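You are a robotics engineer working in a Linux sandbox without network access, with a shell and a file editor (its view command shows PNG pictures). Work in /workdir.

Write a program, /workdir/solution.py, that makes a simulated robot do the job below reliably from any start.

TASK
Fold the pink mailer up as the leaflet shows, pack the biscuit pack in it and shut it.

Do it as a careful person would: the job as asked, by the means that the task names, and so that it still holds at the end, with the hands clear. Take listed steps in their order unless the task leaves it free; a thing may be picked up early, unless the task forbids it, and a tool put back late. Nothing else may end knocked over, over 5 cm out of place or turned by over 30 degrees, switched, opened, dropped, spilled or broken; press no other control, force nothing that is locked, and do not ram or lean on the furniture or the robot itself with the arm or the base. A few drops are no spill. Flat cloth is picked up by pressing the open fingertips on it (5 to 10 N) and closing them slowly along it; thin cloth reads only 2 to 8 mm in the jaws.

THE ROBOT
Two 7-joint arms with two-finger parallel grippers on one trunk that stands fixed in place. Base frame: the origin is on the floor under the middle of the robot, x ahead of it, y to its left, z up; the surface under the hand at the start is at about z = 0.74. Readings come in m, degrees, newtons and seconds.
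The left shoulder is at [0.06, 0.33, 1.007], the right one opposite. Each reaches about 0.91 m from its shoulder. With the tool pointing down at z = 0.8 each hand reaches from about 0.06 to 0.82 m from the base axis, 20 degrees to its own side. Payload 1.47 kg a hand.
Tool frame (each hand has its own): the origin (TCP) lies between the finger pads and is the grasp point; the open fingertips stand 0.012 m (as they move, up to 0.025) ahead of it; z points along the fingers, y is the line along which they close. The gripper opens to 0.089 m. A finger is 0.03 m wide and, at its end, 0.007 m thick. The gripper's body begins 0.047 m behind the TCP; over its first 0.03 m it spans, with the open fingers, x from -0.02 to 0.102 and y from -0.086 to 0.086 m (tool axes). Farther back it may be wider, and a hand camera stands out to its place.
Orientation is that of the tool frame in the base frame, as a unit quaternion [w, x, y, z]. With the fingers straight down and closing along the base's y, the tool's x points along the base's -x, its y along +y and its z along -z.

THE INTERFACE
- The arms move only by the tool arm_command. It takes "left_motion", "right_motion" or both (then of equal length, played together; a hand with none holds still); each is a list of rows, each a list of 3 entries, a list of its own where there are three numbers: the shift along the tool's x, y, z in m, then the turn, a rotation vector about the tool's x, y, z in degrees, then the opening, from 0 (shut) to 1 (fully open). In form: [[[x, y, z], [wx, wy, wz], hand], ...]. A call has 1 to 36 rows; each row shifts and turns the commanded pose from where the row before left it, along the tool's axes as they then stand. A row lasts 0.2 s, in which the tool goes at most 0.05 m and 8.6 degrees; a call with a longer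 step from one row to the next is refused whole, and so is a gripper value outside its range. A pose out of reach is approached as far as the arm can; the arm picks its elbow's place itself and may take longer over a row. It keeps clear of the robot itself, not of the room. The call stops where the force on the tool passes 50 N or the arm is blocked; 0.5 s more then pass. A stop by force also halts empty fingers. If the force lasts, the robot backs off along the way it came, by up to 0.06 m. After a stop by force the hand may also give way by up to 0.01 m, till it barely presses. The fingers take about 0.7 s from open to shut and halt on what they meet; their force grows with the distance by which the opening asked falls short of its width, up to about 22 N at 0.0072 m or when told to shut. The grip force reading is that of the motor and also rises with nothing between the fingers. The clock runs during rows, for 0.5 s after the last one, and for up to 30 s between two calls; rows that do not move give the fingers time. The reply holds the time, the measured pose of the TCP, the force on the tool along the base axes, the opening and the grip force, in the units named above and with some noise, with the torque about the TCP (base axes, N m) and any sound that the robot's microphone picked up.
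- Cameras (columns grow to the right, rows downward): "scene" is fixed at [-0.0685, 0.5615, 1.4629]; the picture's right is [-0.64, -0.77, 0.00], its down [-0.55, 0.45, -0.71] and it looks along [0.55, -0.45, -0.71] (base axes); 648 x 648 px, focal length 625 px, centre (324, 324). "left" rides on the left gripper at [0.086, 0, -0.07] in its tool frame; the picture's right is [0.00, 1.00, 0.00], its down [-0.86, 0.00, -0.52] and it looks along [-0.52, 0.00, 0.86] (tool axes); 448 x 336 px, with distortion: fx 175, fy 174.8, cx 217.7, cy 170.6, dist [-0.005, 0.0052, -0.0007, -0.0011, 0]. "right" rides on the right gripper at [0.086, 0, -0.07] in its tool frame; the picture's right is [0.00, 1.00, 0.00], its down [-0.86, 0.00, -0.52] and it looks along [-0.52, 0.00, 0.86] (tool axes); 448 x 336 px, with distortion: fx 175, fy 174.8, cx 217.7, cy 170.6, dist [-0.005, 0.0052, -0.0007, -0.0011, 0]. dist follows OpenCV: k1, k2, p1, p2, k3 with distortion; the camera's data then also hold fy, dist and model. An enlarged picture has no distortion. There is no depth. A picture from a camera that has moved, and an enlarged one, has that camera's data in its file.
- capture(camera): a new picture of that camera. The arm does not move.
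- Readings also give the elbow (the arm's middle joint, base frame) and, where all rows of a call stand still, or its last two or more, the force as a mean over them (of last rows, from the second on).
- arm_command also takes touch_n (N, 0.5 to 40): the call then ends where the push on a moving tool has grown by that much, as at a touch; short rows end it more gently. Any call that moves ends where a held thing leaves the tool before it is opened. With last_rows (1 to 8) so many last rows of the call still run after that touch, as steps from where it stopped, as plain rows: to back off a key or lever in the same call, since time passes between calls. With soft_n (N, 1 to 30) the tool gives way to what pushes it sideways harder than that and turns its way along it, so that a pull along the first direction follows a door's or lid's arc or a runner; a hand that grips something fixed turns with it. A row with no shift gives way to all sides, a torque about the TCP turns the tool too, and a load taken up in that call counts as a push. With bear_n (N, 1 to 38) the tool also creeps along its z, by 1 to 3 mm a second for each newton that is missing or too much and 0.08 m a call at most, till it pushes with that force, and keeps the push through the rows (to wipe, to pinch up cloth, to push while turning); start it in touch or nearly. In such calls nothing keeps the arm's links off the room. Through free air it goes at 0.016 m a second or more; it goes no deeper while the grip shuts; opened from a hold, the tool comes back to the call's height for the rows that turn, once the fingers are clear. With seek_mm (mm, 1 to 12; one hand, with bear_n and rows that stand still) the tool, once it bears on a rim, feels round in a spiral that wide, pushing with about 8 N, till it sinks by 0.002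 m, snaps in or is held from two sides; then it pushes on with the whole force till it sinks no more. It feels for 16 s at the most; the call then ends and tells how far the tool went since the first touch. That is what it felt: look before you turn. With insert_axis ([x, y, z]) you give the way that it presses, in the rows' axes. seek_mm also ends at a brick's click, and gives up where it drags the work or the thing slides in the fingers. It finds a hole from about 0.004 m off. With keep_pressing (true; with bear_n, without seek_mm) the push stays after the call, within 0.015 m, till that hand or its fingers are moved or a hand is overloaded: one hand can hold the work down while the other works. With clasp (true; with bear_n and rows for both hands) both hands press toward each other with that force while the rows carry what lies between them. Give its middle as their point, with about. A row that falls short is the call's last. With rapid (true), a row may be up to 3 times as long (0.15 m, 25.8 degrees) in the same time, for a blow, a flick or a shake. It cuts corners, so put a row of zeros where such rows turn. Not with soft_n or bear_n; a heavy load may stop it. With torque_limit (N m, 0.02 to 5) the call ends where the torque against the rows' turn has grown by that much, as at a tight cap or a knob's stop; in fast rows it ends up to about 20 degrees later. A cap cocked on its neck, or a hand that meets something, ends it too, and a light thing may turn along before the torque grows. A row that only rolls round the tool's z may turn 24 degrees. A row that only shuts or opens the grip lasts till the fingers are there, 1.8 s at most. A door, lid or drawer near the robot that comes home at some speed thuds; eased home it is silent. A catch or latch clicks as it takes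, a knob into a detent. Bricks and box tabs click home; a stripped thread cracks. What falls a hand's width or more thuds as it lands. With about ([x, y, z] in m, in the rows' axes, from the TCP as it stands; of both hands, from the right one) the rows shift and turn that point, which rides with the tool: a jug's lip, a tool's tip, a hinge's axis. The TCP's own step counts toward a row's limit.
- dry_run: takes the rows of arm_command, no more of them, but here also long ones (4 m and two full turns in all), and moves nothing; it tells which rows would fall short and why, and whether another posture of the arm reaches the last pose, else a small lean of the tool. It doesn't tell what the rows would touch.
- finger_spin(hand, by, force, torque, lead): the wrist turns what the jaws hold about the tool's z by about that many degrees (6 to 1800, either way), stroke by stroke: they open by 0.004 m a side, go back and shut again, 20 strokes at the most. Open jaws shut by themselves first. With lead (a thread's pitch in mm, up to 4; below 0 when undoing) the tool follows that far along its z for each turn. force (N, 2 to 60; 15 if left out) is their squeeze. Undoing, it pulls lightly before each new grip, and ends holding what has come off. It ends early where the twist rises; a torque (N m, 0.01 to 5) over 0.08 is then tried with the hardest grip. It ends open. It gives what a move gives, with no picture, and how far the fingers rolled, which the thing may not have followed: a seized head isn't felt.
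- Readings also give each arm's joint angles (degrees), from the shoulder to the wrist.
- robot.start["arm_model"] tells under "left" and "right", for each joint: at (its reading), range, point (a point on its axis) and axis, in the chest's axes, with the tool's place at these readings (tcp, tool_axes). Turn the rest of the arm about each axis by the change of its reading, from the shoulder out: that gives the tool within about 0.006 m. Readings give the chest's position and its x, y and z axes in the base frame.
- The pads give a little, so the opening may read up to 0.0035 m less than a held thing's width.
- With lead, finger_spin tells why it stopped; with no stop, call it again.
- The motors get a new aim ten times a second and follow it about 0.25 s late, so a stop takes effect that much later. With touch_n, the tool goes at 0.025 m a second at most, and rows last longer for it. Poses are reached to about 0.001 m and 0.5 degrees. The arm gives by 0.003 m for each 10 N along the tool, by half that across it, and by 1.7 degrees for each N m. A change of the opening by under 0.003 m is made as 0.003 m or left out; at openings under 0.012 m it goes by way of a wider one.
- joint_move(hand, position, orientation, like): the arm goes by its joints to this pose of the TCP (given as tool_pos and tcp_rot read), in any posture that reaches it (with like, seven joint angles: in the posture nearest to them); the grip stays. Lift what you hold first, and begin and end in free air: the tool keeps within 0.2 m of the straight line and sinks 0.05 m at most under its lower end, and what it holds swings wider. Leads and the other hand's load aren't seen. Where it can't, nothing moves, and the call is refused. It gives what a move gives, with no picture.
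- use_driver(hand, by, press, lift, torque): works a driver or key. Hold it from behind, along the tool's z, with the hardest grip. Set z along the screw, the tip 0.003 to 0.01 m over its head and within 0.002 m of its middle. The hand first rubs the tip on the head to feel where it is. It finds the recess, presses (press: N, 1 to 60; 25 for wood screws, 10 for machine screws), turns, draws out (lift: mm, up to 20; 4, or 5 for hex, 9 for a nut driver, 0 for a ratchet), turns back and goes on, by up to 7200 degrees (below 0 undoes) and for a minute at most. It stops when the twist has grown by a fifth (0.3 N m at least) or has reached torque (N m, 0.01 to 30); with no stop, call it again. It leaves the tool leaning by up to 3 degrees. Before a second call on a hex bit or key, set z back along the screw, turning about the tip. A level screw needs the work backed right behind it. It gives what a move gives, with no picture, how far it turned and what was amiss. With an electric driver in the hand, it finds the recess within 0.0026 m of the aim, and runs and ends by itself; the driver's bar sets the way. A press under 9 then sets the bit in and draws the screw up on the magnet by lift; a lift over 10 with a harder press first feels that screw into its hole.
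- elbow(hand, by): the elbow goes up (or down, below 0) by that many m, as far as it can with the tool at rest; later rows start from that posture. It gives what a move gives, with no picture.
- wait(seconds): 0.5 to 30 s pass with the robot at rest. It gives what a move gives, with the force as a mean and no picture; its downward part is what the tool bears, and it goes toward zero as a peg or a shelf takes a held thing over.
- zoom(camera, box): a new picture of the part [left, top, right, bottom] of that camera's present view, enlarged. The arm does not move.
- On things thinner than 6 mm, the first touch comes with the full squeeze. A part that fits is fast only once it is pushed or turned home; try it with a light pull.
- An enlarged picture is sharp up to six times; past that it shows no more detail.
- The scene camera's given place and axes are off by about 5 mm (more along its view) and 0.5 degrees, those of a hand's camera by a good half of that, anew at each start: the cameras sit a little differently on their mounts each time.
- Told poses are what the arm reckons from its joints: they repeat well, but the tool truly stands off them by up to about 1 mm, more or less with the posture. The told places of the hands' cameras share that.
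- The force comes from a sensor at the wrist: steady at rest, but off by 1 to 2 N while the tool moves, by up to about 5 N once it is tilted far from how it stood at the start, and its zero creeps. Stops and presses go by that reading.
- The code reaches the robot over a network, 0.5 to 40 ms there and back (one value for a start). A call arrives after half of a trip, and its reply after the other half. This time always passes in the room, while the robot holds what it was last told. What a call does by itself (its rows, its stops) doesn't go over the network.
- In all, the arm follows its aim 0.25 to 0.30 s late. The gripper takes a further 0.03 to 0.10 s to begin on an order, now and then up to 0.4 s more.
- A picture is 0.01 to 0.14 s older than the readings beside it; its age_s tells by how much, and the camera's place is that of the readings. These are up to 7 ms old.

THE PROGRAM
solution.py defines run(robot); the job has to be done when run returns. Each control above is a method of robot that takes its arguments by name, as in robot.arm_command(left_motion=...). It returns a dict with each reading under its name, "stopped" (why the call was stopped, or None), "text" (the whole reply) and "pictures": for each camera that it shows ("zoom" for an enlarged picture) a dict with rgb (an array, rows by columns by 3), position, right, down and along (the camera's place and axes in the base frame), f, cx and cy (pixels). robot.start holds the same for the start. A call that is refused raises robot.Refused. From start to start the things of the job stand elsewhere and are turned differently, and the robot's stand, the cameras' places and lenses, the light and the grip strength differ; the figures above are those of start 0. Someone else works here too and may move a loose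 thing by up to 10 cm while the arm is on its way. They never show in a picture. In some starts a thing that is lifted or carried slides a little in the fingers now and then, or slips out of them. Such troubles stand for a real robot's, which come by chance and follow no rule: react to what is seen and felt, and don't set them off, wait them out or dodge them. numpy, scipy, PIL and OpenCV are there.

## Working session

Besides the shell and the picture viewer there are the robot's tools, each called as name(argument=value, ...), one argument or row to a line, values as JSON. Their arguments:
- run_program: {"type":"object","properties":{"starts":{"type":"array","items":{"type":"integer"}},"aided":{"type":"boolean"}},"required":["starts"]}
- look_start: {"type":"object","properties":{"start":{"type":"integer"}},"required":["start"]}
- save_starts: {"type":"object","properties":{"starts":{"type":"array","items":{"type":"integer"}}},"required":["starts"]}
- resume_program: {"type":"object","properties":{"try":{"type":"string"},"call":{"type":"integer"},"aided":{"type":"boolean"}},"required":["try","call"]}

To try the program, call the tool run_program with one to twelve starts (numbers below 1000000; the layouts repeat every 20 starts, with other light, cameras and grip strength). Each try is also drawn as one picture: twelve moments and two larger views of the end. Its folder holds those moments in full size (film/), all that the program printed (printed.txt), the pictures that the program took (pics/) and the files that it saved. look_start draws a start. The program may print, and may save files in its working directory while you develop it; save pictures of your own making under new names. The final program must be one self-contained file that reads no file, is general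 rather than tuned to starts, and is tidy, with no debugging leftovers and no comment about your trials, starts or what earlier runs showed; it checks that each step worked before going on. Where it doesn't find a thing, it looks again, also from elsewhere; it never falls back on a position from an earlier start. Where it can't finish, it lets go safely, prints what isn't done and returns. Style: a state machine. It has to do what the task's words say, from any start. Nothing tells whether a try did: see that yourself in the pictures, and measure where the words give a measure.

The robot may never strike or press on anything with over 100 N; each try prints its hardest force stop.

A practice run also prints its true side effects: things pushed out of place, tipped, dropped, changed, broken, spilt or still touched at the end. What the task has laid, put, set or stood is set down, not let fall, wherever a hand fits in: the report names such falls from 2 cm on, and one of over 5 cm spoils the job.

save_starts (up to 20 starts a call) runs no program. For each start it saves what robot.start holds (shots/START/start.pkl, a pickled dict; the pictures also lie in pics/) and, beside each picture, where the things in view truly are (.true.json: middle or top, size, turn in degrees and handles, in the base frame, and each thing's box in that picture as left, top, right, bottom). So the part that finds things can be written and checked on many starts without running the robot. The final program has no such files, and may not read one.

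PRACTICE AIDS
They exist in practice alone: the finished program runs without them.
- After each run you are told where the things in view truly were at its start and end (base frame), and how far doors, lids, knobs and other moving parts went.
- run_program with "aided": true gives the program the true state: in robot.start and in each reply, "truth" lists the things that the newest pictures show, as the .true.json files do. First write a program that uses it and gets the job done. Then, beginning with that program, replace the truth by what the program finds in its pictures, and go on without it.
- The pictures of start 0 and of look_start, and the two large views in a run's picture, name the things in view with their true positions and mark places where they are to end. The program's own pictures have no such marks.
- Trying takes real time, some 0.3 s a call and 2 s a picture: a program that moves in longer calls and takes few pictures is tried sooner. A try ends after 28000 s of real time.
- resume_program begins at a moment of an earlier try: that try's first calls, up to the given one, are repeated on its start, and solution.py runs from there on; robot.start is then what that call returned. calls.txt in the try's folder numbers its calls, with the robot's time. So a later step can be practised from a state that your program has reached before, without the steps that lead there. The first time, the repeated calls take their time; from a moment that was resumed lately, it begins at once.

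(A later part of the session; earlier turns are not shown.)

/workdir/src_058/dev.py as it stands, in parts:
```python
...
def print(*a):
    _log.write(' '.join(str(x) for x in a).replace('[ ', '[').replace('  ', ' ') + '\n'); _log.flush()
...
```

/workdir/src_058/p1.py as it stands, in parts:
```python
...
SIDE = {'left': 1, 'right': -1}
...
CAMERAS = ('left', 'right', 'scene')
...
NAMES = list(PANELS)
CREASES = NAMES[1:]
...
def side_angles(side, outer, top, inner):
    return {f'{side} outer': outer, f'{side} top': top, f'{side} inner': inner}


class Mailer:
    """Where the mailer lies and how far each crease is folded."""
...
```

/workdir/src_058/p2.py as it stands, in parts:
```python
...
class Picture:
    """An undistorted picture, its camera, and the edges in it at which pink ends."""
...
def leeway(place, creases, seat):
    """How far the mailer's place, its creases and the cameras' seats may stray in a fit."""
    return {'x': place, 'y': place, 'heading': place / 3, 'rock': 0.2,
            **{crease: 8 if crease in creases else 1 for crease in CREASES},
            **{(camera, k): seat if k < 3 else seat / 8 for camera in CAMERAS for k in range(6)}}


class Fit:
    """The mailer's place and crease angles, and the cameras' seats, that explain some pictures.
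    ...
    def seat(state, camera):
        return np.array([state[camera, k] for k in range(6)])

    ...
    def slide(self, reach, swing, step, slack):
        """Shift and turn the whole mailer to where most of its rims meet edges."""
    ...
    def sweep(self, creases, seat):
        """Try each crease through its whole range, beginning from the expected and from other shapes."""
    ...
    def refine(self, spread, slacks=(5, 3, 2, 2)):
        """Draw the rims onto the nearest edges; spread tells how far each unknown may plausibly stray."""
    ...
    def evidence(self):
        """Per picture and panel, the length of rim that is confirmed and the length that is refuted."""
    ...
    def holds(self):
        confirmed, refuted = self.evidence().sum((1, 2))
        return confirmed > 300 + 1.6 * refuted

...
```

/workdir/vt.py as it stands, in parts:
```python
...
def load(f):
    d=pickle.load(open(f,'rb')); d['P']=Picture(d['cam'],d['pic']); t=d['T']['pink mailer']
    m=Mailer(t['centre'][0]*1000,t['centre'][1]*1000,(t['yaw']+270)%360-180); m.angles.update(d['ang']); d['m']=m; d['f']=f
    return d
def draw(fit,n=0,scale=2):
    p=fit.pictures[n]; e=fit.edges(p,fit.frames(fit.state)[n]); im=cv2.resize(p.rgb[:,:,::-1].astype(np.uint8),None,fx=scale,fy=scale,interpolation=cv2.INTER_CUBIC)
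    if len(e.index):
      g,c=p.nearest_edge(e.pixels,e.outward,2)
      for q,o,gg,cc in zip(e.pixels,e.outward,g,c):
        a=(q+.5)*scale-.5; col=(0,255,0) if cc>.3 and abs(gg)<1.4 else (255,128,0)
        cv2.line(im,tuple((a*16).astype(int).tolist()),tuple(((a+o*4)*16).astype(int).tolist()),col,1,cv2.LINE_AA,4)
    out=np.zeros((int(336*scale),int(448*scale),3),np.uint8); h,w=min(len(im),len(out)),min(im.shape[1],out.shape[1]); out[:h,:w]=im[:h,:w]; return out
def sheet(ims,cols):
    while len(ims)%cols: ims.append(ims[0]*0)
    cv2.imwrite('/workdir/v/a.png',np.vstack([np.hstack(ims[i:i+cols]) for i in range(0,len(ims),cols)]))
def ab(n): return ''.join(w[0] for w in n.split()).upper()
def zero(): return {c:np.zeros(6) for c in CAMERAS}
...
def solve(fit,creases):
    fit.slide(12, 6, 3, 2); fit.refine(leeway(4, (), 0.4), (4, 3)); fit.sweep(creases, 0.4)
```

View /workdir/runs/058_start113/film.png

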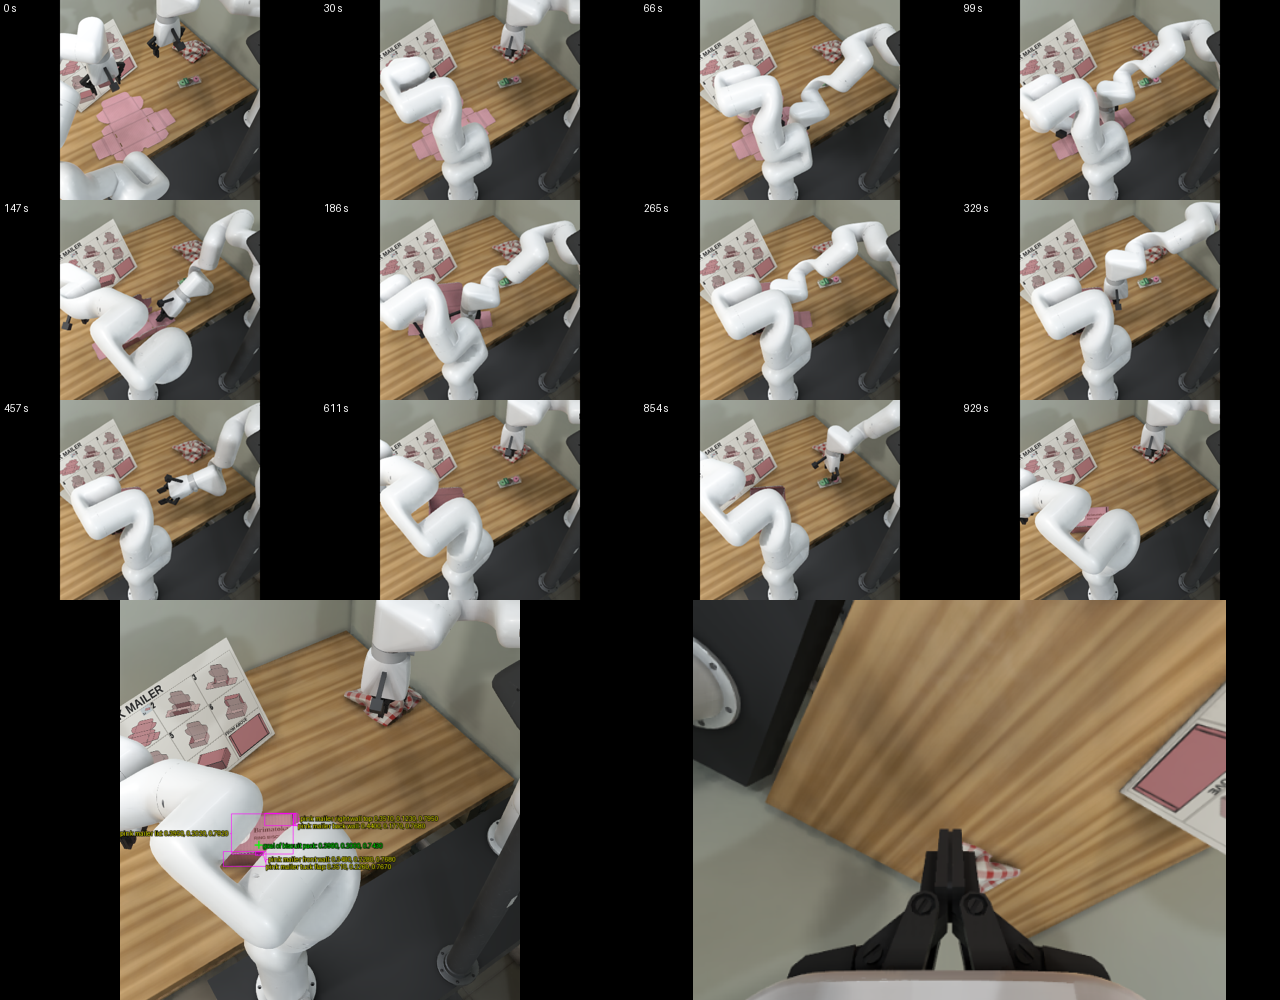

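```bash
cd /workdir && ls runs/058_start113 && ls runs/058_start113/pics | grep png | tr '\n' ' ' && grep -n -i "zoom" runs/058_start113/calls.txt | awk '{print $1,$2,$3,$4,$5,$6}' | tail -70 | tr '\n' ';'
```

```text
calls.txt
film
film.png
pics
printed.txt
solution.py
000_left.png 000_right.png 000_scene.png 001_zoom.png 002_zoom.png 003_zoom.png 009_zoom.png 012_zoom.png 014_zoom.png 017_zoom.png 019_zoom.png 028_zoom.png 029_zoom.png 047_zoom.png 048_zoom.png 049_zoom.png 050_zoom.png 065_zoom.png 066_zoom.png 074_zoom.png 075_zoom.png 096_zoom.png 103_zoom.png 104_zoom.png 109_zoom.png 110_zoom.png 119_zoom.png 120_zoom.png 129_zoom.png 137_zoom.png 138_zoom.png 140_zoom.png 149_zoom.png 150_zoom.png 158_zoom.png 159_zoom.png 164_zoom.png 165_zoom.png 176_zoom.png 187_zoom.png 194_zoom.png 205_zoom.png 218_zoom.png 219_zoom.png 229_zoom.png 237_zoom.png 247_zoom.png 253_zoom.png 254_zoom.png 255_zoom.png 259_zoom.png 260_zoom.png 261_zoom.png 265_zoom.png 266_zoom.png 267_zoom.png 271_zoom.png 272_zoom.png 273_zoom.png 276_zoom.png 277_zoom.png 278_zoom.png 282_zoom.png 283_zoom.png 284_zoom.png 287_zoom.png 288_zoom.png 289_zoom.png 293_zoom.png 294_zoom.png 295_zoom.png 298_zoom.png 299_zoom.png 300_zoom.png 304_zoom.png 305_zoom.png 306_zoom.png 309_zoom.png 310_zoom.png 311_zoom.png 318_zoom.png 319_zoom.png 322_zoom.png 332_zoom.png 333_zoom.png 340_zoom.png 344_zoom.png 345_zoom.png 348_zoom.png 351_zoom.png 357_zoom.png 360_zoom.png 366_zoom.png 367_zoom.png 369_zoom.png 370_zoom.png 385_zoom.png 386_zoom.png 103:103 211.6 s zoom  ;110:110 226.4 s zoom  ;111:111 226.4 s zoom  ;113:113 230.4 s zoom  ;120:120 251.1 s zoom  ;121:121 254.9 s zoom  ;128:128 272.6 s zoom  ;129:129 275.3 s zoom  ;133:133 285.6 s zoom  ;134:134 289.1 s zoom  ;144:144 308.5 s zoom  ;153:153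 329.9 s zoom  ;160:160 344.3 s zoom  ;170:170 364.0 s zoom  ;181:181 394.3 s zoom  ;182:182 395.0 s zoom  ;191:191 423.4 s zoom  ;198:198 438.7 s zoom  ;207:207 460.9 s zoom  ;213:213 472.1 s zoom  ;214:214 472.2 s zoom  ;215:215 472.2 s zoom  ;218:218 499.4 s zoom  ;219:219 499.5 s zoom  ;220:220 499.5 s zoom  ;223:223 528.4 s zoom  ;224:224 528.5 s zoom  ;225:225 528.5 s zoom  ;228:228 560.4 s zoom  ;229:229 560.4 s zoom  ;230:230 560.4 s zoom  ;233:233 585.7 s zoom  ;234:234 585.7 s zoom  ;235:235 585.8 s zoom  ;238:238 612.4 s zoom  ;239:239 612.4 s zoom  ;240:240 612.4 s zoom  ;243:243 640.5 s zoom  ;244:244 640.5 s zoom  ;245:245 640.5 s zoom  ;248:248 672.6 s zoom  ;249:249 672.6 s zoom  ;250:250 672.6 s zoom  ;253:253 698.4 s zoom  ;254:254 698.4 s zoom  ;255:255 698.4 s zoom  ;258:258 725.3 s zoom  ;259:259 725.3 s zoom  ;260:260 725.3 s zoom  ;263:263 754.2 s zoom  ;264:264 754.2 s zoom  ;265:265 754.2 s zoom  ;271:271 776.1 s zoom  ;272:272 776.2 s zoom  ;275:275 782.2 s zoom  ;284:284 817.3 s zoom  ;285:285 819.0 s zoom  ;292:292 840.8 s zoom  ;296:296 849.5 s zoom  ;297:297 849.5 s zoom  ;300:300 852.7 s zoom  ;302:302 854.2 s zoom  ;308:308 864.5 s zoom  ;311:311 870.1 s zoom  ;317:317 884.2 s zoom  ;318:318 886.1 s zoom  ;320:320 887.8 s zoom  ;321:321 887.8 s zoom  ;335:335 923.0 s zoom  ;336:336 923.0 s zoom  ;
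```

```bash
cd /workdir && cat mont.py | head -20; P=runs/058_start113/pics; python mont.py v/a.png 4 400 $P/237_zoom.png $P/247_zoom.png $P/253_zoom.png $P/254_zoom.png $P/255_zoom.png $P/259_zoom.png $P/260_zoom.png $P/265_zoom.png $P/266_zoom.png $P/271_zoom.png $P/272_zoom.png $P/310_zoom.png
```

```text
import sys, cv2, numpy as np
def mont(files, out, cols, w=None):
    ims=[cv2.imread(f) if isinstance(f,str) else f for f in files]
    if w: ims=[cv2.resize(i,(w,int(i.shape[0]*w/i.shape[1])),interpolation=cv2.INTER_AREA if w<i.shape[1] else cv2.INTER_CUBIC) for i in ims]
    H=max(i.shape[0] for i in ims); W=max(i.shape[1] for i in ims)
    rows=(len(ims)+cols-1)//cols
    M=np.zeros((rows*H,cols*W,3),np.uint8)
    for k,i in enumerate(ims):
        M[k//cols*H:k//cols*H+i.shape[0],k%cols*W:k%cols*W+i.shape[1]]=i
    cv2.imwrite(out,M)
if __name__=='__main__':
    mont(sys.argv[4:],sys.argv[1],int(sys.argv[2]),int(sys.argv[3]) or None)
```

View /workdir/v/a.png

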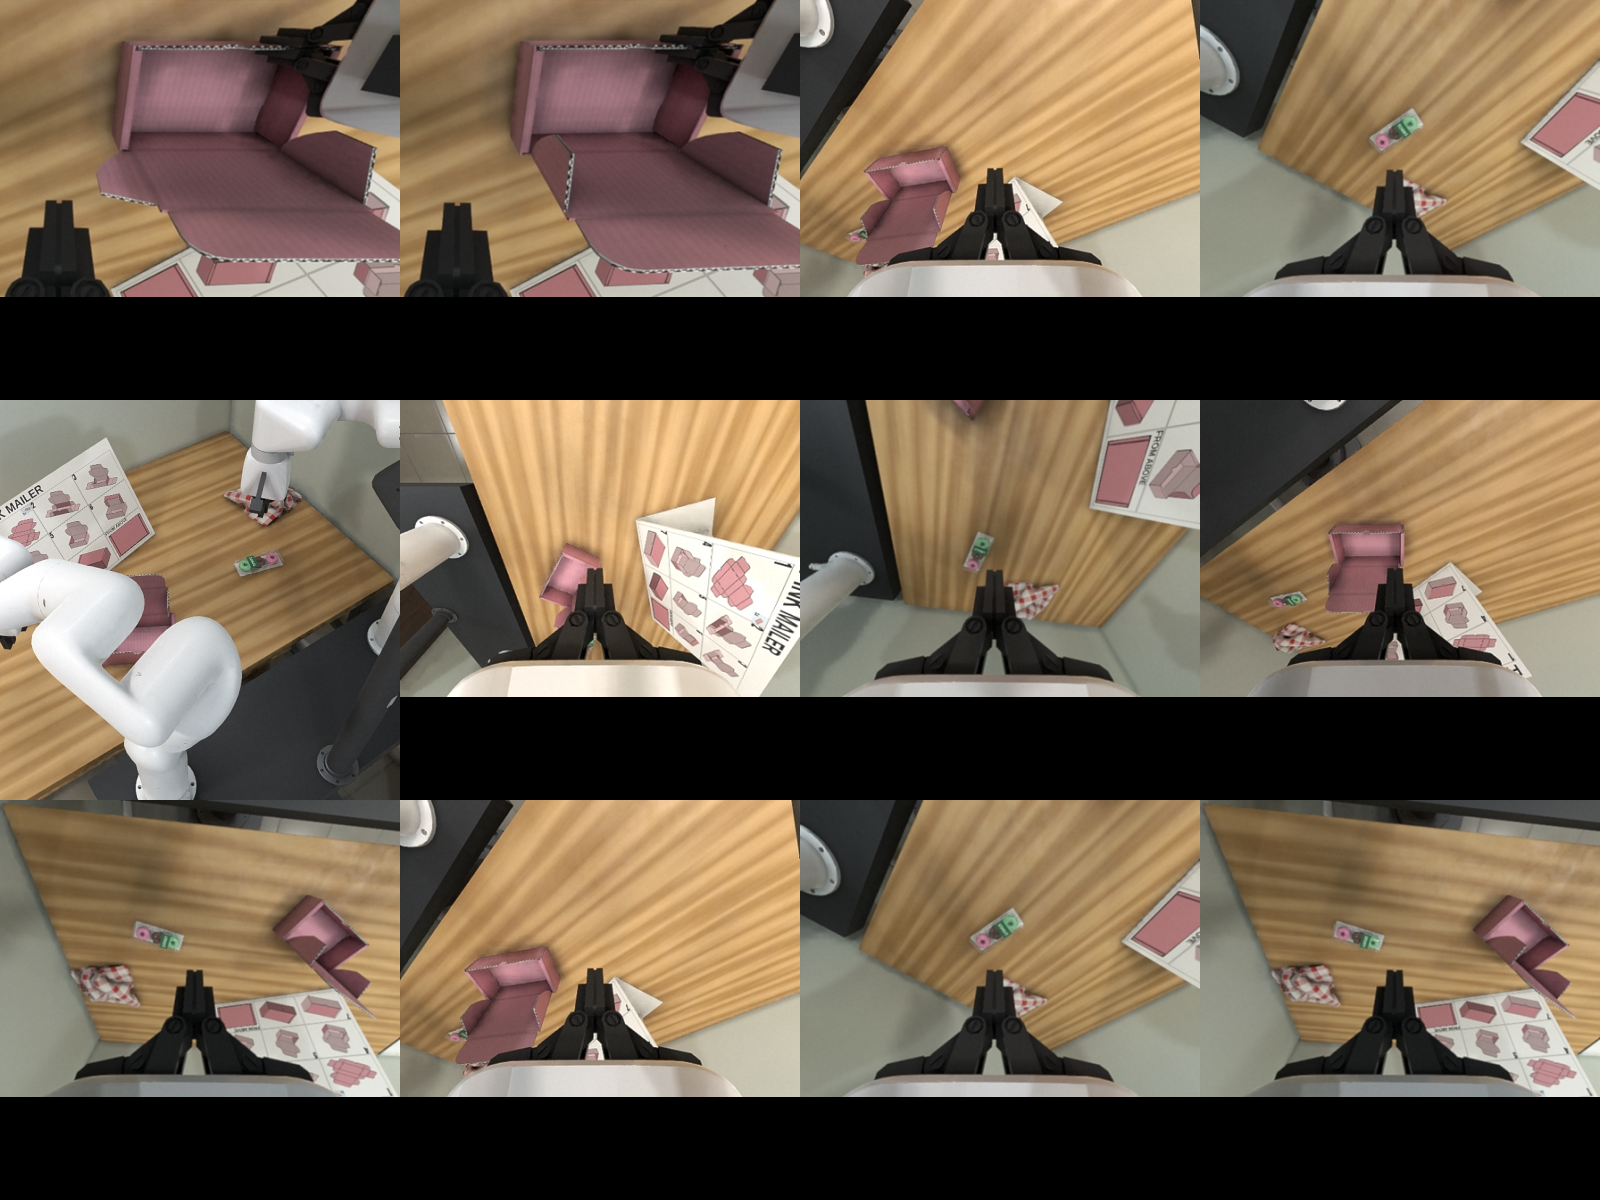

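```bash
cd /workdir && cat vt.py && cat pv.py && cat runs/058_start113/pics/247_zoom.json && ls runs/058_start113/pics | grep -v png | head -5; ls runs/*/v*.pkl | cut -d/ -f2 | uniq -c | tail -20
```

```text
import os; os.environ['OMP_NUM_THREADS']='1'
import pickle,glob,time,sys
exec(open('/workdir/src/p1.py').read()+open('/workdir/src/p2.py').read())
np.set_printoptions(precision=1,suppress=True,linewidth=200)
def load(f):
    d=pickle.load(open(f,'rb')); d['P']=Picture(d['cam'],d['pic']); t=d['T']['pink mailer']
    m=Mailer(t['centre'][0]*1000,t['centre'][1]*1000,(t['yaw']+270)%360-180); m.angles.update(d['ang']); d['m']=m; d['f']=f
    return d
def draw(fit,n=0,scale=2):
    p=fit.pictures[n]; e=fit.edges(p,fit.frames(fit.state)[n]); im=cv2.resize(p.rgb[:,:,::-1].astype(np.uint8),None,fx=scale,fy=scale,interpolation=cv2.INTER_CUBIC)
    if len(e.index):
      g,c=p.nearest_edge(e.pixels,e.outward,2)
      for q,o,gg,cc in zip(e.pixels,e.outward,g,c):
        a=(q+.5)*scale-.5; col=(0,255,0) if cc>.3 and abs(gg)<1.4 else (255,128,0)
        cv2.line(im,tuple((a*16).astype(int).tolist()),tuple(((a+o*4)*16).astype(int).tolist()),col,1,cv2.LINE_AA,4)
    out=np.zeros((int(336*scale),int(448*scale),3),np.uint8); h,w=min(len(im),len(out)),min(im.shape[1],out.shape[1]); out[:h,:w]=im[:h,:w]; return out
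def sheet(ims,cols):
    while len(ims)%cols: ims.append(ims[0]*0)
    cv2.imwrite('/workdir/v/a.png',np.vstack([np.hstack(ims[i:i+cols]) for i in range(0,len(ims),cols)]))
def ab(n): return ''.join(w[0] for w in n.split()).upper()
def zero(): return {c:np.zeros(6) for c in CAMERAS}
def calibrated(r):
    D=[load(f) for f in sorted(glob.glob(r+'/v*.pkl'))]
    fit=Fit([d['P'] for d in D[:4]],D[0]['m'],zero())
    sp=dict(x=10,y=10,heading=3); sp.update({(c,k):4 if k<3 else .5 for c in SIDE for k in range(6)})
    fit.refine(sp,(8,6,4,3,2,2)); G=[]
    for d in D[4:]:
        if d['tag'] is None: continue
        if G and G[-1][0]['tag']==d['tag']: G[-1].append(d)
        else: G.append([d])
    return {c:fit.seat(fit.state,c) for c in CAMERAS},G
def belief(d):
    o,h,a=d['belief']; m=Mailer(o[0],o[1],h); m.angles.update(a); return m
def report(fit,g,creases):
    d=g[-1]; m=d['m']; s=fit.state; sh,due=fit.evidence().sum(1); N=list(PANELS); B=lambda v,c: sum(v[N.index(x)] for x in branch(c))
    e=np.r_[m.from_base(np.array([s['x'],s['y'],740]))[:2],s['heading']-m.heading]
    bad=np.hypot(*e[:2])>2.2 or abs(e[2])>1.2 or any(not abs(a-m.angles[c])<(4 if c.split()[-1] not in('top','inner') else 16) for c,a in fit.confirmed(creases).items()) or sh.sum()<400+3*due.sum()
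    return bad,'%s %-9s %s %s %s | %s'%(d['f'][-12:-4],d['state'][0][:9],e,'%.0f/%.0f'%(sh.sum(),due.sum()),' '.join('%s=%.0f%+.1f(%.0f/%.0f)'%(ab(c),m.angles[c],s[c]-m.angles[c],B(sh,c),B(due,c)) for c in creases),' '.join('%s%+.0f'%(ab(c),s[c]-m.angles[c]) for c in CREASES if c not in creases and abs(s[c]-m.angles[c])>3))

def solve(fit,creases):
    fit.slide(12, 6, 3, 2); fit.refine(leeway(4, (), 0.4), (4, 3)); fit.sweep(creases, 0.4)
"""pv.py cols width run/vNNN.pkl ... -> v/a.png (with the true model drawn if -t)"""
import sys,pickle,numpy as np,cv2
a=sys.argv[1:]; cols,w=int(a[0]),int(a[1]); ims=[]
for f in a[2:]:
    d=pickle.load(open(f,'rb')); im=d['pic']['rgb'][:,:,::-1].copy()
    im=cv2.resize(im,(w,w*3//4),interpolation=cv2.INTER_AREA); cv2.putText(im,f.split('/')[-1][:-4]+' '+d['cam'][0]+' '+' '.join(d['state']),(4,16),0,.5,(0,255,255),1); ims.append(im)
while len(ims)%cols: ims.append(ims[0]*0)
cv2.imwrite('v/a.png',np.vstack([np.hstack(ims[i:i+cols]) for i in range(0,len(ims),cols)]))
{"position": [0.2528, 0.0955, 1.0488], "right": [0.4487, 0.8937, -0.001], "down": [0.763, -0.3825, 0.5212], "along": [0.4653, -0.2345, -0.8535], "f": 288.9, "cx": 66.3, "cy": 190.9, "age_s": 0.094}000_left.json
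000_right.json
000_scene.json
001_zoom.json
002_zoom.json
      8 045_start8
     10 046_start0
     15 047_start0
     46 048_start1
     46 048_start8
     18 049_start1
     25 050_start1
     51 051_start26
     47 051_start33
     47 051_start39
     52 051_start44
     47 051_start52
     47 051_start67
      2 052_start26
     61 053_start26
     68 053_start38
      1 054_start38
      3 055_start38
     19 056_start38
     20 057_start38
```

```bash
cd /workdir && cat > /tmp/a.py <<'E'
exec(open('/workdir/vt.py').read())
import json
from PIL import Image
def pic(run,n,cam):
    d=json.load(open(f'{run}/pics/{n:03d}_zoom.json')); d['rgb']=np.array(Image.open(f'{run}/pics/{n:03d}_zoom.png').convert('RGB')); return Picture(cam,d)
R='runs/058_start113'
m=Mailer(332,212,-3)
fit=Fit([pic(R,9,'right'),pic(R,12,'right'),pic(R,14,'scene'),pic(R,17,'left'),pic(R,19,'left')],m,zero())
fit.refine({**leeway(10, (), 4), **dict.fromkeys(CREASES, 0.2)}, (8, 6, 4, 3, 2, 2)); print(fit.evidence().sum(2))
seats={c:fit.seat(fit.state,c) for c in CAMERAS}
ims=[]
for n,cam,w in ((237,'right',0),(247,'right',93),(253,'left',93),(265,'left',93),(266,'right',93),(229,'left',0)):
    m=Mailer(391,205,-26); m.angles.update({**side_angles('left',90,82,98),**side_angles('right',90,82,98),'front':90,'back':89,'lid':0,'left wing':93,'right wing':w},**{f'{s} {x} ear':90 for s in SIDE for x in('front','back')})
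    fit=Fit([pic(R,n,cam)],m,seats); solve(fit,('lid','right wing'))
    print(n,fit.evidence().sum((1,2)),{k:round(v,1) for k,v in fit.state.items() if k in('x','y','heading','lid','right wing','left wing')})
    print('  ',[(ab(a),int(b),int(c)) for a,b,c in zip(NAMES,*fit.evidence().sum(1)) if b+c>5])
    ims.append(draw(fit,0,1.6))
sheet(ims,2)
E
python /tmp/a.py
```

```text
[[1041.1 1206.5  580.5 1174.3 1202.7]
 [  76.4   52.9  437.7   68.7   54.4]]
237 [1106.6  226.4] {'x': np.float64(393.4), 'y': np.float64(203.9), 'heading': np.float64(-26.8), 'lid': np.float64(0.0), 'left wing': np.float64(93.4), 'right wing': np.float64(-0.1)}
   [('B', 0, 57), ('F', 439, 39), ('L', 12, 20), ('T', 225, 12), ('LW', 143, 0), ('LO', 6, 31), ('LT', 20, 7), ('LI', 13, 18), ('RW', 115, 5), ('RO', 123, 27), ('RT', 6, 0), ('RI', 0, 5)]
247 [865.2 540.7] {'x': np.float64(392.7), 'y': np.float64(204.1), 'heading': np.float64(-26.3), 'lid': np.float64(-1.5), 'left wing': np.float64(92.7), 'right wing': np.float64(101.5)}
   [('B', 0, 53), ('F', 429, 54), ('L', 0, 37), ('T', 108, 100), ('LW', 139, 2), ('LO', 16, 7), ('LT', 0, 41), ('LI', 7, 25), ('RW', 40, 180), ('RO', 123, 30), ('RT', 0, 6)]
253 [373.4  40.4] {'x': np.float64(398.1), 'y': np.float64(204.9), 'heading': np.float64(-29.1), 'lid': np.float64(-0.3), 'left wing': np.float64(93.0), 'right wing': np.float64(91.0)}
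   [('F', 96, 0), ('L', 6, 8), ('T', 77, 12), ('LW', 39, 0), ('LO', 53, 1), ('RW', 56, 2), ('RO', 2, 2), ('RT', 37, 0)]
265 [271.4  70.3] {'x': np.float64(398.5), 'y': np.float64(205.0), 'heading': np.float64(-29.4), 'lid': np.float64(0.1), 'left wing': np.float64(93.0), 'right wing': np.float64(91.7)}
   [('B', 0, 17), ('F', 92, 0), ('L', 5, 8), ('T', 64, 9), ('LW', 0, 5), ('LO', 11, 12), ('LT', 26, 8), ('RW', 32, 0), ('RO', 4, 4), ('RT', 31, 0)]
266 [398.6  44. ] {'x': np.float64(399.2), 'y': np.float64(204.4), 'heading': np.float64(-29.2), 'lid': np.float64(0.4), 'left wing': np.float64(93.2), 'right wing': np.float64(98.3)}
   [('F', 64, 4), ('L', 27, 2), ('T', 89, 16), ('LW', 62, 3), ('LO', 2, 3), ('LT', 40, 1), ('RW', 19, 2), ('RO', 85, 4)]
229 [1071.5  158.2] {'x': np.float64(391.9), 'y': np.float64(203.7), 'heading': np.float64(-26.6), 'lid': np.float64(-0.8), 'left wing': np.float64(94.3), 'right wing': np.float64(0.2)}
   [('B', 0, 26), ('F', 389, 16), ('L', 5, 20), ('T', 212, 5), ('LW', 194, 3), ('LO', 112, 27), ('LT', 5, 0), ('RW', 100, 0), ('RO', 2, 5), ('RT', 47, 20), ('RI', 0, 28)]
```

View /workdir/v/a.png

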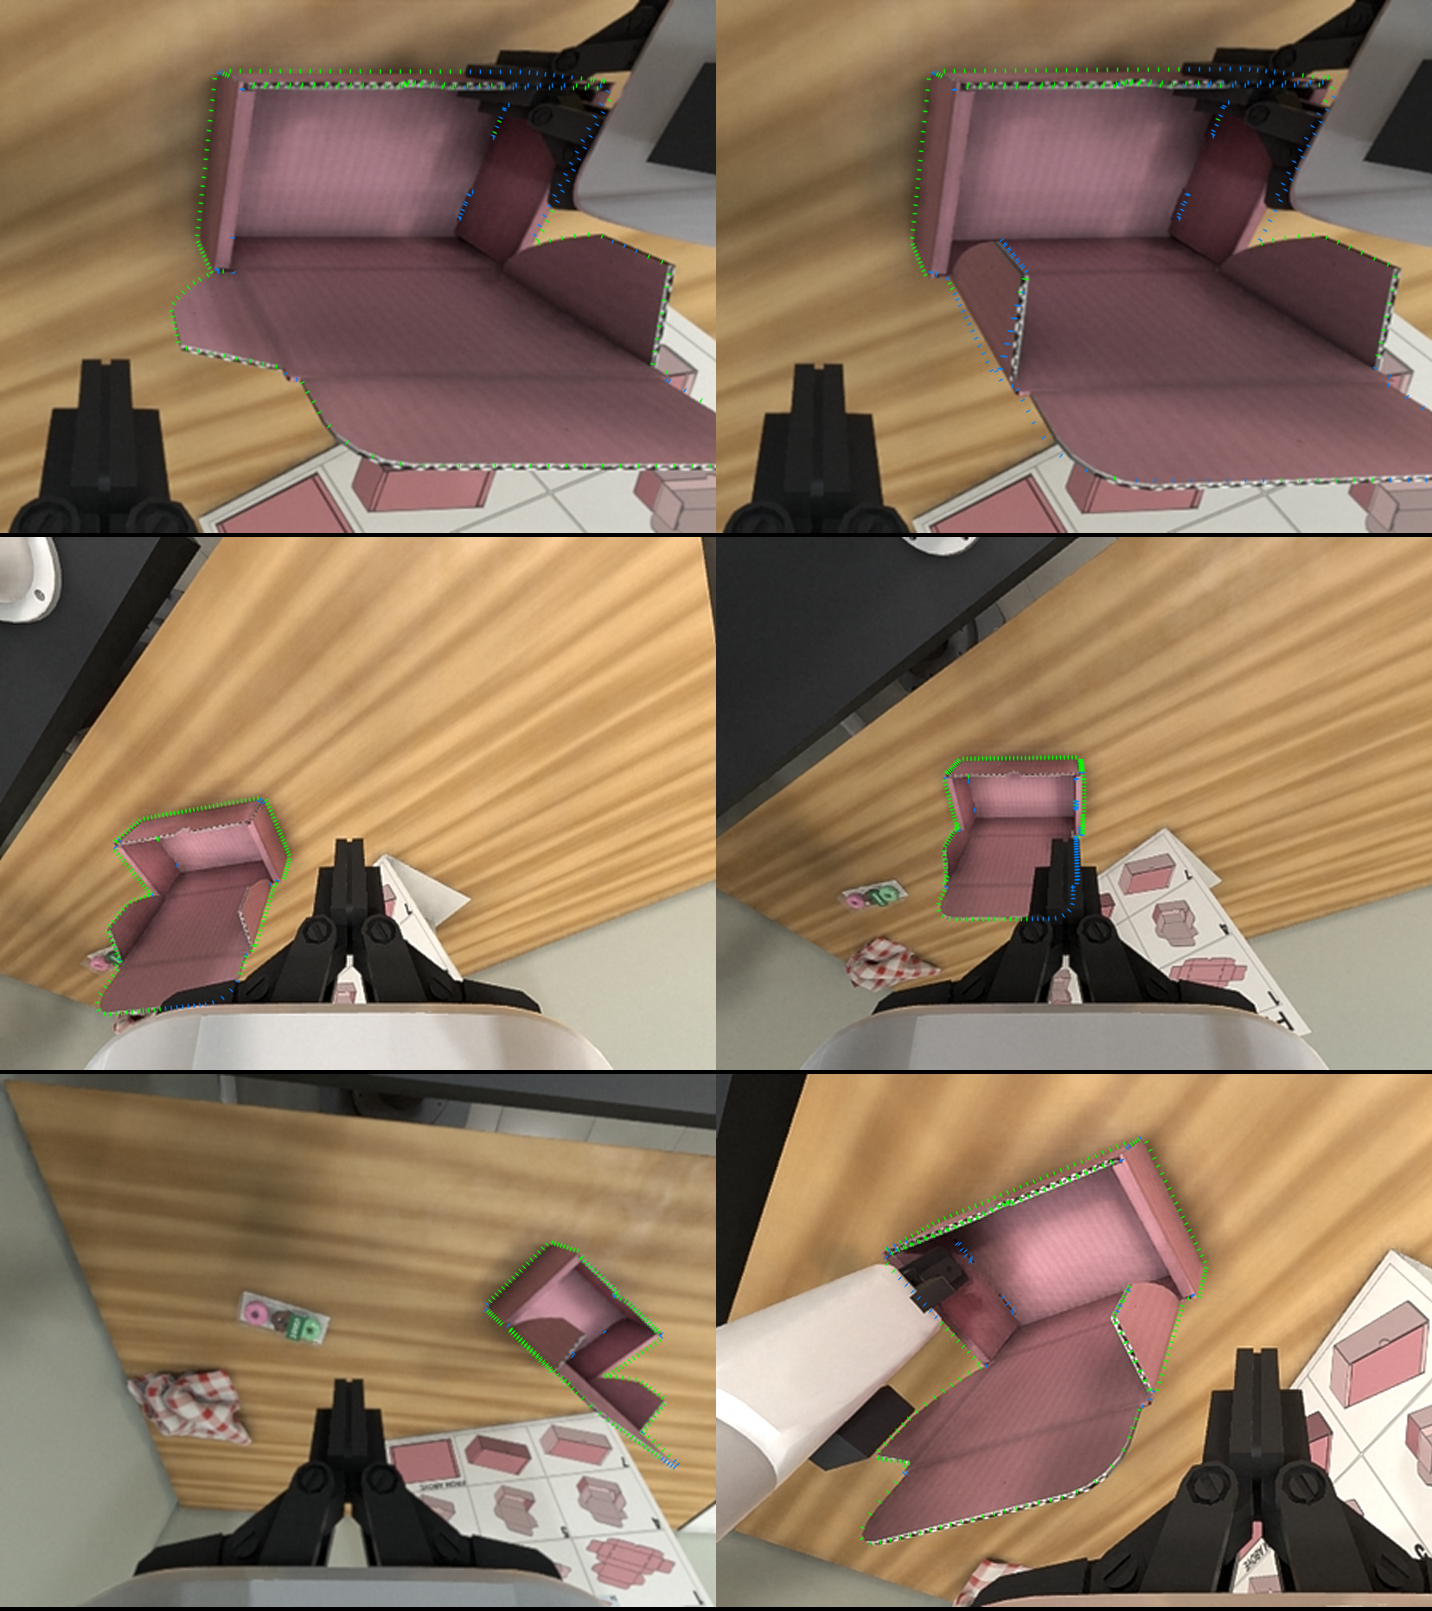

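```bash
cd /workdir && cat > /tmp/b.py <<'E'
exec(open('/tmp/a.py').read().split('ims=[]')[0])
loose={'front','back','lid','left wing','right wing'}
def bel():
    m=Mailer(393,204,-26.6); m.angles.update({**side_angles('left',90,82,98),**side_angles('right',90,82,98),'front':90,'back':89,'lid':0,'left wing':93,'right wing':93},**{f'{s} {x} ear':90 for s in SIDE for x in('front','back')}); return m
for n in (253,259,265,271,276,282,287,293,298,304,309):
    P=[pic(R,n+k,c) for k,c in enumerate(CAMERAS)]
    for reach in (24,):
        t=time.time(); fit=Fit(P,bel(),seats); fit.slide(reach,60,12,6); fit.refine(leeway(15, (), 1), (8, 6, 4)); fit.sweep(loose,3)
        print(n,reach,fit.holds(),fit.evidence().sum(2).round().tolist(),{k:round(float(v),1) for k,v in fit.state.items() if k in('x','y','heading',*loose)},'%.1fs'%(time.time()-t))
E
python /tmp/b.py
```

```text
[[1041.1 1206.5  580.5 1174.3 1202.7]
 [  76.4   52.9  437.7   68.7   54.4]]
253 24 False [[379.0, 0.0, 212.0], [36.0, 0.0, 217.0]] {'x': 399.3, 'y': 204.9, 'heading': -29.4, 'front': 88.4, 'back': 89.8, 'lid': -0.5, 'left wing': 60.0, 'right wing': 91.1} 9.1s
259 24 False [[171.0, 34.0, 141.0], [70.0, 48.0, 99.0]] {'x': 398.0, 'y': 205.4, 'heading': -29.4, 'front': 93.3, 'back': 80.5, 'lid': 14.1, 'left wing': 91.6, 'right wing': 87.6} 9.3s
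265 24 False [[266.0, 396.0, 117.0], [74.0, 46.0, 187.0]] {'x': 399.7, 'y': 206.1, 'heading': -29.2, 'front': 90.7, 'back': 88.8, 'lid': 0.6, 'left wing': 88.9, 'right wing': 91.1} 10.9s
271 24 False [[388.0, 0.0, 226.0], [30.0, 0.0, 208.0]] {'x': 399.3, 'y': 204.7, 'heading': -29.4, 'front': 88.4, 'back': 89.4, 'lid': -0.0, 'left wing': 64.1, 'right wing': 90.9} 9.3s
276 24 False [[386.0, 0.0, 221.0], [33.0, 0.0, 216.0]] {'x': 399.2, 'y': 204.8, 'heading': -29.4, 'front': 88.4, 'back': 89.2, 'lid': 0.4, 'left wing': 60.1, 'right wing': 90.8} 9.6s
282 24 False [[159.0, 45.0, 133.0], [77.0, 39.0, 127.0]] {'x': 396.8, 'y': 205.0, 'heading': -29.2, 'front': 93.4, 'back': 89.0, 'lid': -0.2, 'left wing': 93.9, 'right wing': 90.6} 9.4s
287 24 True [[272.0, 397.0, 129.0], [70.0, 41.0, 179.0]] {'x': 400.0, 'y': 206.1, 'heading': -29.2, 'front': 90.5, 'back': 89.0, 'lid': 0.4, 'left wing': 89.1, 'right wing': 91.0} 10.7s
293 24 False [[381.0, 0.0, 224.0], [32.0, 0.0, 219.0]] {'x': 399.2, 'y': 204.9, 'heading': -29.4, 'front': 88.3, 'back': 89.2, 'lid': 0.4, 'left wing': 64.1, 'right wing': 90.4} 8.5s
298 24 False [[387.0, 0.0, 227.0], [30.0, 0.0, 210.0]] {'x': 399.1, 'y': 204.8, 'heading': -29.4, 'front': 88.5, 'back': 89.3, 'lid': 0.1, 'left wing': 64.1, 'right wing': 90.5} 8.4s
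304 24 False [[172.0, 42.0, 135.0], [68.0, 42.0, 108.0]] {'x': 397.9, 'y': 204.8, 'heading': -29.4, 'front': 92.3, 'back': 80.7, 'lid': 14.0, 'left wing': 91.8, 'right wing': 88.1} 9.2s
309 24 True [[274.0, 398.0, 126.0], [68.0, 38.0, 187.0]] {'x': 399.7, 'y': 206.1, 'heading': -29.2, 'front': 90.5, 'back': 89.3, 'lid': 0.0, 'left wing': 90.3, 'right wing': 90.8} 10.8s
```

```bash
cd /workdir && grep -n -i "arm\|radi" clr.py | head -30; python - <<'E'
import pickle,numpy as np
st=pickle.load(open('shots/0/start.pkl','rb'))
m=st['arm_model']['left']
for k,v in m.items(): print(k,np.round(v,3).tolist())
print(st['left_elbow'],st['chest position'])
E
sed -n 1,200p fake.py
```

```text
39:        st=pickle.load(open(f'shots/{start}/start.pkl','rb')); s.model=st['arm_model']; s.chest=np.array(st['chest position'])
41:    def hand(s,h,wp,arm=True):
44:        if arm:
67:def clear(s,ang,left=None,right=None,lim=15,arm=True,tag='',draw=None,skip=()):
68:    H={h:s.hand(h,wp,arm) for h,wp in(('left',left),('right',right)) if wp is not None}
78:            for c,p in C.items(): o.append((segd(p,a,b).min()-r,h[0]+'.arm%d'%k,c))
79:            if k>1: o.append((min(a[2],b[2])-r,h[0]+'.arm%d'%k,'table'))
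86:            for m,q in B.items(): o.append((segd(q,a,b).min()-r-10,'l.arm%d'%k,'r.'+m))
87:            for j,(c,d,r2) in enumerate(cb): o.append((segd(c+np.linspace(0,1,30)[:,None]*(d-c),a,b).min()-r-r2-10,'l.arm%d'%k,'r.arm%d'%j))
89:            for m,q in A.items(): o.append((segd(q,a,b).min()-r-10,'l.'+m,'r.arm%d'%k))
91:    print(tag,' '.join(f'{a}/{b}={d:.0f}' for d,a,b in o),*([{h[0]:np.round(s.q[h]).astype(int).tolist() for h in H}] if arm else []))
at [-60.21, -36.98, 42.13, 121.87, 23.67, 87.48, 154.7]
range [[-175.0, 175.0], [-116.0, 118.0], [-175.0, 175.0], [-3.0, 181.0], [-175.0, 175.0], [-95.0, 178.0], [-175.0, 175.0]]
point [[0.06, 0.33, 0.0], [0.06, 0.33, 0.0], [-0.028, 0.177, 0.234], [0.018, 0.186, 0.258], [0.344, 0.307, 0.314], [0.344, 0.307, 0.314], [0.412, 0.34, 0.217]]
axis [[0.0, 0.0, -1.0], [-0.868, 0.497, 0.0], [0.299, 0.522, -0.799], [-0.377, 0.834, 0.404], [-0.902, -0.429, 0.043], [-0.43, 0.903, 0.003], [0.0, -0.003, 1.0]]
"""offline kinematic run of the job: arm-arm clearance, joint margins"""
import sys,pickle,numpy as np
exec(open('src/p1.py').read()+open('src/p2.py').read()+open('src/p3.py').read()+open('src/p4.py').read())
from scipy.spatial import cKDTree
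import clr
np.set_printoptions(precision=0,suppress=True,linewidth=200)
LEAF=pickle.load(open('leaflets.pkl','rb')); POSES=pickle.load(open('poses.pkl','rb'))
def segd(P,a,b):
    d=b-a; t=np.clip((P-a)@d/(d@d),0,1); return np.linalg.norm(P-a-t[:,None]*d,axis=1)
def chain(arms,h,q):
    m=arms.model[h]; R=np.eye(3); t=np.zeros(3); pts=[]; axs=[]
    for pt,ax,a0,a in zip(m['point'],m['axis'],m['at'],q):
        pts.append(R@pt+t); axs.append(R@ax); Q=turn(ax,a-a0); t=t+R@(np.array(pt)-Q@pt); R=R@Q
    C=arms.chest_axes
    return arms.chest+np.array(pts)@C.T*1000,np.array(axs)@C.T,arms.chest+C@(R@m['tcp']+t)*1000,C@R@np.transpose(m['tool_axes'])
def follow(arms,h,q,step,n=8):
    lo,hi=np.transpose(arms.model[h]['range']); q=np.array(q,float)
    for k in range(n):
        pts,axs,p,R=chain(arms,h,q)
        e=np.r_[step.point-p,300*Rotation.from_matrix(step.axes@R.T).as_rotvec()]
        if np.linalg.norm(e)<.3: break
        J=np.vstack([np.cross(axs,p-pts).T,300*axs.T])[:,[0,1,3,4,5,6]]
        d=np.degrees(J.T@np.linalg.solve(J@J.T+25*np.eye(6),e))
        q[[0,1,3,4,5,6]]+=np.clip(d,-20,20); q=np.clip(q,lo,hi)
    return q,np.linalg.norm(e)
from functools import lru_cache
@lru_cache(None)
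def grip(g): return {n:p[::3] for n,p in clr.gripper(g).items()}
def body(arms,h,q,step):
    pts,axs,_,_=chain(arms,h,q); p,R,g=step[:3]
    e2=pts[4]-axs[4]*((pts[4]-pts[3])@axs[4]); fl=p-R[:,2]*180
    caps=[(pts[1],pts[3],60),(pts[3],e2,55),(e2,pts[4]+(e2-pts[4])*.45,52),(e2,pts[4],45),(pts[4],fl-R[:,2]*50,42),(fl-R[:,2]*30,fl-R[:,2]*105,42)]
    return {n:x@R.T+p for n,x in grip(round(g*5)/5).items()},caps
def gap(A,B):
    (A,ca),(B,cb)=A,B; o=[]
    a=np.vstack(list(A.values())); b=np.vstack(list(B.values()))
    na=np.concatenate([[n]*len(p) for n,p in A.items()]); nb=np.concatenate([[n]*len(p) for n,p in B.items()])
    if np.linalg.norm(a.mean(0)-b.mean(0))<330:
        d,i=cKDTree(a).query(b,distance_upper_bound=80); k=d.argmin()
        if np.isfinite(d[k]): o.append((d[k],'l.'+na[i[k]],'r.'+nb[k]))
    for k,(p,q,r) in enumerate(ca):
        d=segd(b,p,q); o.append((d.min()-r-10,'l.arm%d'%k,'r.'+nb[d.argmin()]))
        for j,(c,d,r2) in enumerate(cb): o.append((segd(c+np.linspace(0,1,20)[:,None]*(d-c),p,q).min()-r-r2-10,'l.arm%d'%k,'r.arm%d'%j))
    for k,(p,q,r) in enumerate(cb):
        d=segd(a,p,q); o.append((d.min()-r-10,'l.'+na[d.argmin()],'r.arm%d'%k))
    return min(o)
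class FakeRobot:
    Refused=KeyError
    def __init__(s,k): s.start=pickle.load(open(f'shots/{k}/start.pkl','rb'))
def setup(k):
    a=Arms(FakeRobot(k)); x,y,h=POSES[k][:3]
    return a,Mailer(x*1000,y*1000,np.degrees(h))
def pair(a,L,R):
    q={h:a.posture(h,s) for h,s in(('left',L),('right',R))}
    return gap(body(a,'left',q['left'],L),body(a,'right',q['right'],R)),q

def cardcloud(m):
    T=fold(m.angles); out=[]; names=[]
    for n,p in PANELS.items():
        if n not in _cp:
            poly=np.array(p.outline,np.float32); lo,hi=poly.min(0),poly.max(0)
            G=np.stack(np.meshgrid(*[np.linspace(a,b,int((b-a)/5)+2) for a,b in zip(lo,hi)]),-1).reshape(-1,2)
            _cp[n]=np.array([[*g,1.5] for g in G if cv2.pointPolygonTest(poly,(float(g[0]),float(g[1])),True)>-.1])
        out.append(m.to_base(_cp[n]@T[n][0].T+T[n][1])); names+=[n]*len(_cp[n])
    return np.vstack(out),names
_cp={};V=0
class FakeArms(Arms):
    clicks=property(lambda s:2*(s.job.now in s.job.rolled or s.job.rolled.add(s.job.now) or 0),lambda s,v:None)
    def begin(s,job,k):
        s.job=job; s.k=k; s.q={h:np.array(s.reading[h+'_joint angles'],float) for h in SIDE}; s.B={}; s.log={}; s.rows=0
        for h in SIDE: s.B[h]=body(s,h,s.q[h],s.goal[h])
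    def force(s,h): return Z*(s.fake.pop(0) if getattr(s,'fake',0) else 0)
    def width(s,h): return 88.8 if not hasattr(s,'job') else 3 if 'front' in str(s.job.holding.get(h,[''])[0]) else 9.5 if h in s.job.holding else 50
    def wait(s,t): s.rows+=5*t
    def rec(s,kind,val,what):
        key=(s.job.now,kind)
        if key not in s.log or val<s.log[key][0]: s.log[key]=(val,what)
    def check(s,h,step,tag,card=False):
        s.B[h]=body(s,h,s.q[h],step); g=gap(s.B['left'],s.B['right']); s.rec('arms',g[0],f'{g[1]}/{g[2]} {tag}')
        lo,hi=np.transpose(s.model[h]['range']); d=np.minimum(s.q[h]-lo,hi-s.q[h]); s.rec('joint',d.min(),f'{h[0]}.q{d.argmin()+1} {tag}')
        P=np.vstack(list(s.B[h][0].values())); names=np.concatenate([[n]*len(p) for n,p in s.B[h][0].items()])
        m0=s.job.m0; x,y,hd,lean,W,H=LEAF[s.k]; c,sn=cos_sin(lean); A=turn(Z,hd)@np.array([(c,0,sn),(0,1,0),(-sn,0,c)]).T
        def ld(Q):
            U=(Q-[x,y,TABLE])@A; return np.linalg.norm(U-np.clip(U,[0,-W/2,-60],[H,W/2,0]),axis=1)
        d=ld(P); o=[(d.min(),names[d.argmin()])]+[(ld(a+np.linspace(0,1,8)[:,None]*(b-a)).min()-r,'arm%d'%n) for n,(a,b,r) in enumerate(s.B[h][1])]
        s.rec('leaflet',min(o)[0],f'{h[0]}.{min(o)[1]} {tag}')
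        o=min([(P[:,1].min(),'hand')]+[(min(a[1],b[1])-r,'arm%d x%.0f z%.0f'%(n,*(a if a[1]<b[1] else b)[[0,2]])) for n,(a,b,r) in enumerate(s.B[h][1]) if n])
        s.rec('wall',o[0]-min(-478,m0.origin[1]-600),f'{h[0]}.{o[1]} q{s.q[h]} {tag}')
        z=P[names!='finger',2].min()-TABLE; s.rec('table',z+15,f'{h[0]} {tag}')
        if card and s.job.mailer:
            C,n=cardcloud(s.job.mailer); d,i=cKDTree(C).query(P,distance_upper_bound=60); j=d.argmin()
            if np.isfinite(d[j]): s.rec('swing',d[j],f'{h[0]}.{names[j]}/{n[i[j]]} {tag}')
    def where(s):
        f=sys._getframe()
        while f and f.f_code.co_name not in dir(Job): f=f.f_back
        o=[]
        while f and f.f_code.co_name!='run':
            if f.f_code.co_name in dir(Job): o.append(f'{f.f_code.co_name}:{f.f_lineno-OFF}')
            f=f.f_back
        return '<'.join(o[:2])
    def play(s,tracks,**k):
        n=len(next(iter(tracks.values()))); w=s.where(); s.rows+=n+4
        for i in range(n):
            for h,t in tracks.items():
                s.goal[h]=t[i]
                if i%3==0 or i==n-1:
                    s.q[h],e=follow(s,h,s.q[h],t[i]); s.rec('reach',30-30*e,f'{h[0]} {w}'); s.check(h,t[i],w)
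    def check_reached(s,h): pass
    def point(s,h): return s.goal[h].point if hasattr(s,'job') else Arms.point(s,h)
    def swing(s,h,step,work=None):
        q=s.posture(h,step,work and s.posture(h,work)); V and print(s.job.now,s.where(),h,q); q0=s.q[h]; w='SW '+s.where(); s.rows+=14
        for t in np.linspace(0,1,10)[1:]:
            s.q[h]=q0+(q-q0)*t; _,_,p,R=chain(s,h,s.q[h]); s.check(h,Step(p,R,s.goal[h].opening),w+' %.1f'%t,True)
        s.rec('reach',30-30*np.linalg.norm(p-step.point),f'{h[0]} {w}')
        s.goal[h]=Step(step.point,step.axes,step.opening)
OFF=sum(len(open(f'src/p{i}.py').readlines()) for i in (1,2,3))
class FakeEyes:
    def __init__(s,job,k): s.job=job; s.k=k
    def view(s,*a): pass
    def calibrate(s,*a): pass
    def measure(s,m,hands,creases):
        j=s.job; j.looks[j.now]+=1; n=j.looks[j.now]
        if j.now[0]=='crease_back' and n>1: m.angles['back']=19
        if j.now[0]=='crease_front' and n>1: m.angles['front']=15
        if j.now[0]=='square_back': m.angles['back']=80 if n==1 else 88
        return dict(m.angles)
    def find_pack(s,camera,floor=TABLE,near=None):
        import json,glob
        m=s.job.mailer
        if floor!=TABLE: return Pack(m.origin,m.heading+90,1)
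        for f in glob.glob(f'shots/{s.k}/pics/*.true.json'):
            t=json.load(open(f)); t=t['things'] if isinstance(t,dict) else t
            for x in t:
                if x['name']=='biscuit pack': return Pack(np.array(x['centre'])*1000,x['yaw'],1)
class FakeJob(Job):
    def __init__(s,k):
        s.robot=FakeRobot(k); s.arms=FakeArms(s.robot); s.eyes=FakeEyes(s,k); s.holding={}; s.tries=Counter(); s.looks=Counter(); s.level=0; s.loose=set(); s.rolled=set()
        x,y,h=POSES[k][:3]; s.m0=Mailer(x*1000,y*1000,np.degrees(h)); s.mailer=Mailer(x*1000,y*1000,np.degrees(h)); s.arms.begin(s,k)
    def press_down(s,*a):
        s.arms.fake=[0,a[-1]]
        Job.press_down(s,*a); s.arms.fake=[]
    def engage(s,edge,axes,force):
        s.arms.move('right',s.mailer.tip(edge,axes,.5,180)); return .8*force
    def go_all(s,until=None):
        state=('survey',)
        while state and state[0]!=until:
            s.now=state; s.tries[state]+=1
            if s.tries[state]>1: print('repeat',state); break
            state=getattr(s,state[0])(*state[1:])
        return s.arms.log
def report(starts,until=None,lim=dict(arms=35,joint=15,leaflet=40,wall=30,table=25,swing=25,reach=0)):
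    from multiprocessing import Pool
    with Pool(2) as p: logs=p.starmap(_go,[(k,until) for k in starts])
    keys=list(dict.fromkeys(k for l in logs for k in l))
    for key in keys:
        bad=sorted((l[key][0],k,l[key][1]) for k,l in zip(starts,logs) if key in l and l[key][0]<lim[key[1]])
        if bad: print(' '.join(key[0]),'|',key[1],'%.0f'%bad[0][0],'s%d'%bad[0][1],bad[0][2],'| also',' '.join('%d:%.0f'%(k,v) for v,k,_ in bad[1:6]))
def _go(k,until): return FakeJob(k).go_all(until)Traceback (most recent call last):
  File "<stdin>", line 4, in <module>
    return _wrapfunc(a, 'round', decimals=decimals, out=out)
    return _wrapit(obj, method, *args, **kwds)
    result = getattr(arr, method)(*args, **kwds)
numpy._core._exceptions._UFuncOutputCastingError: Cannot cast ufunc 'multiply' output from dtype('float64') to dtype('bool') with casting rule 'same_kind'
```

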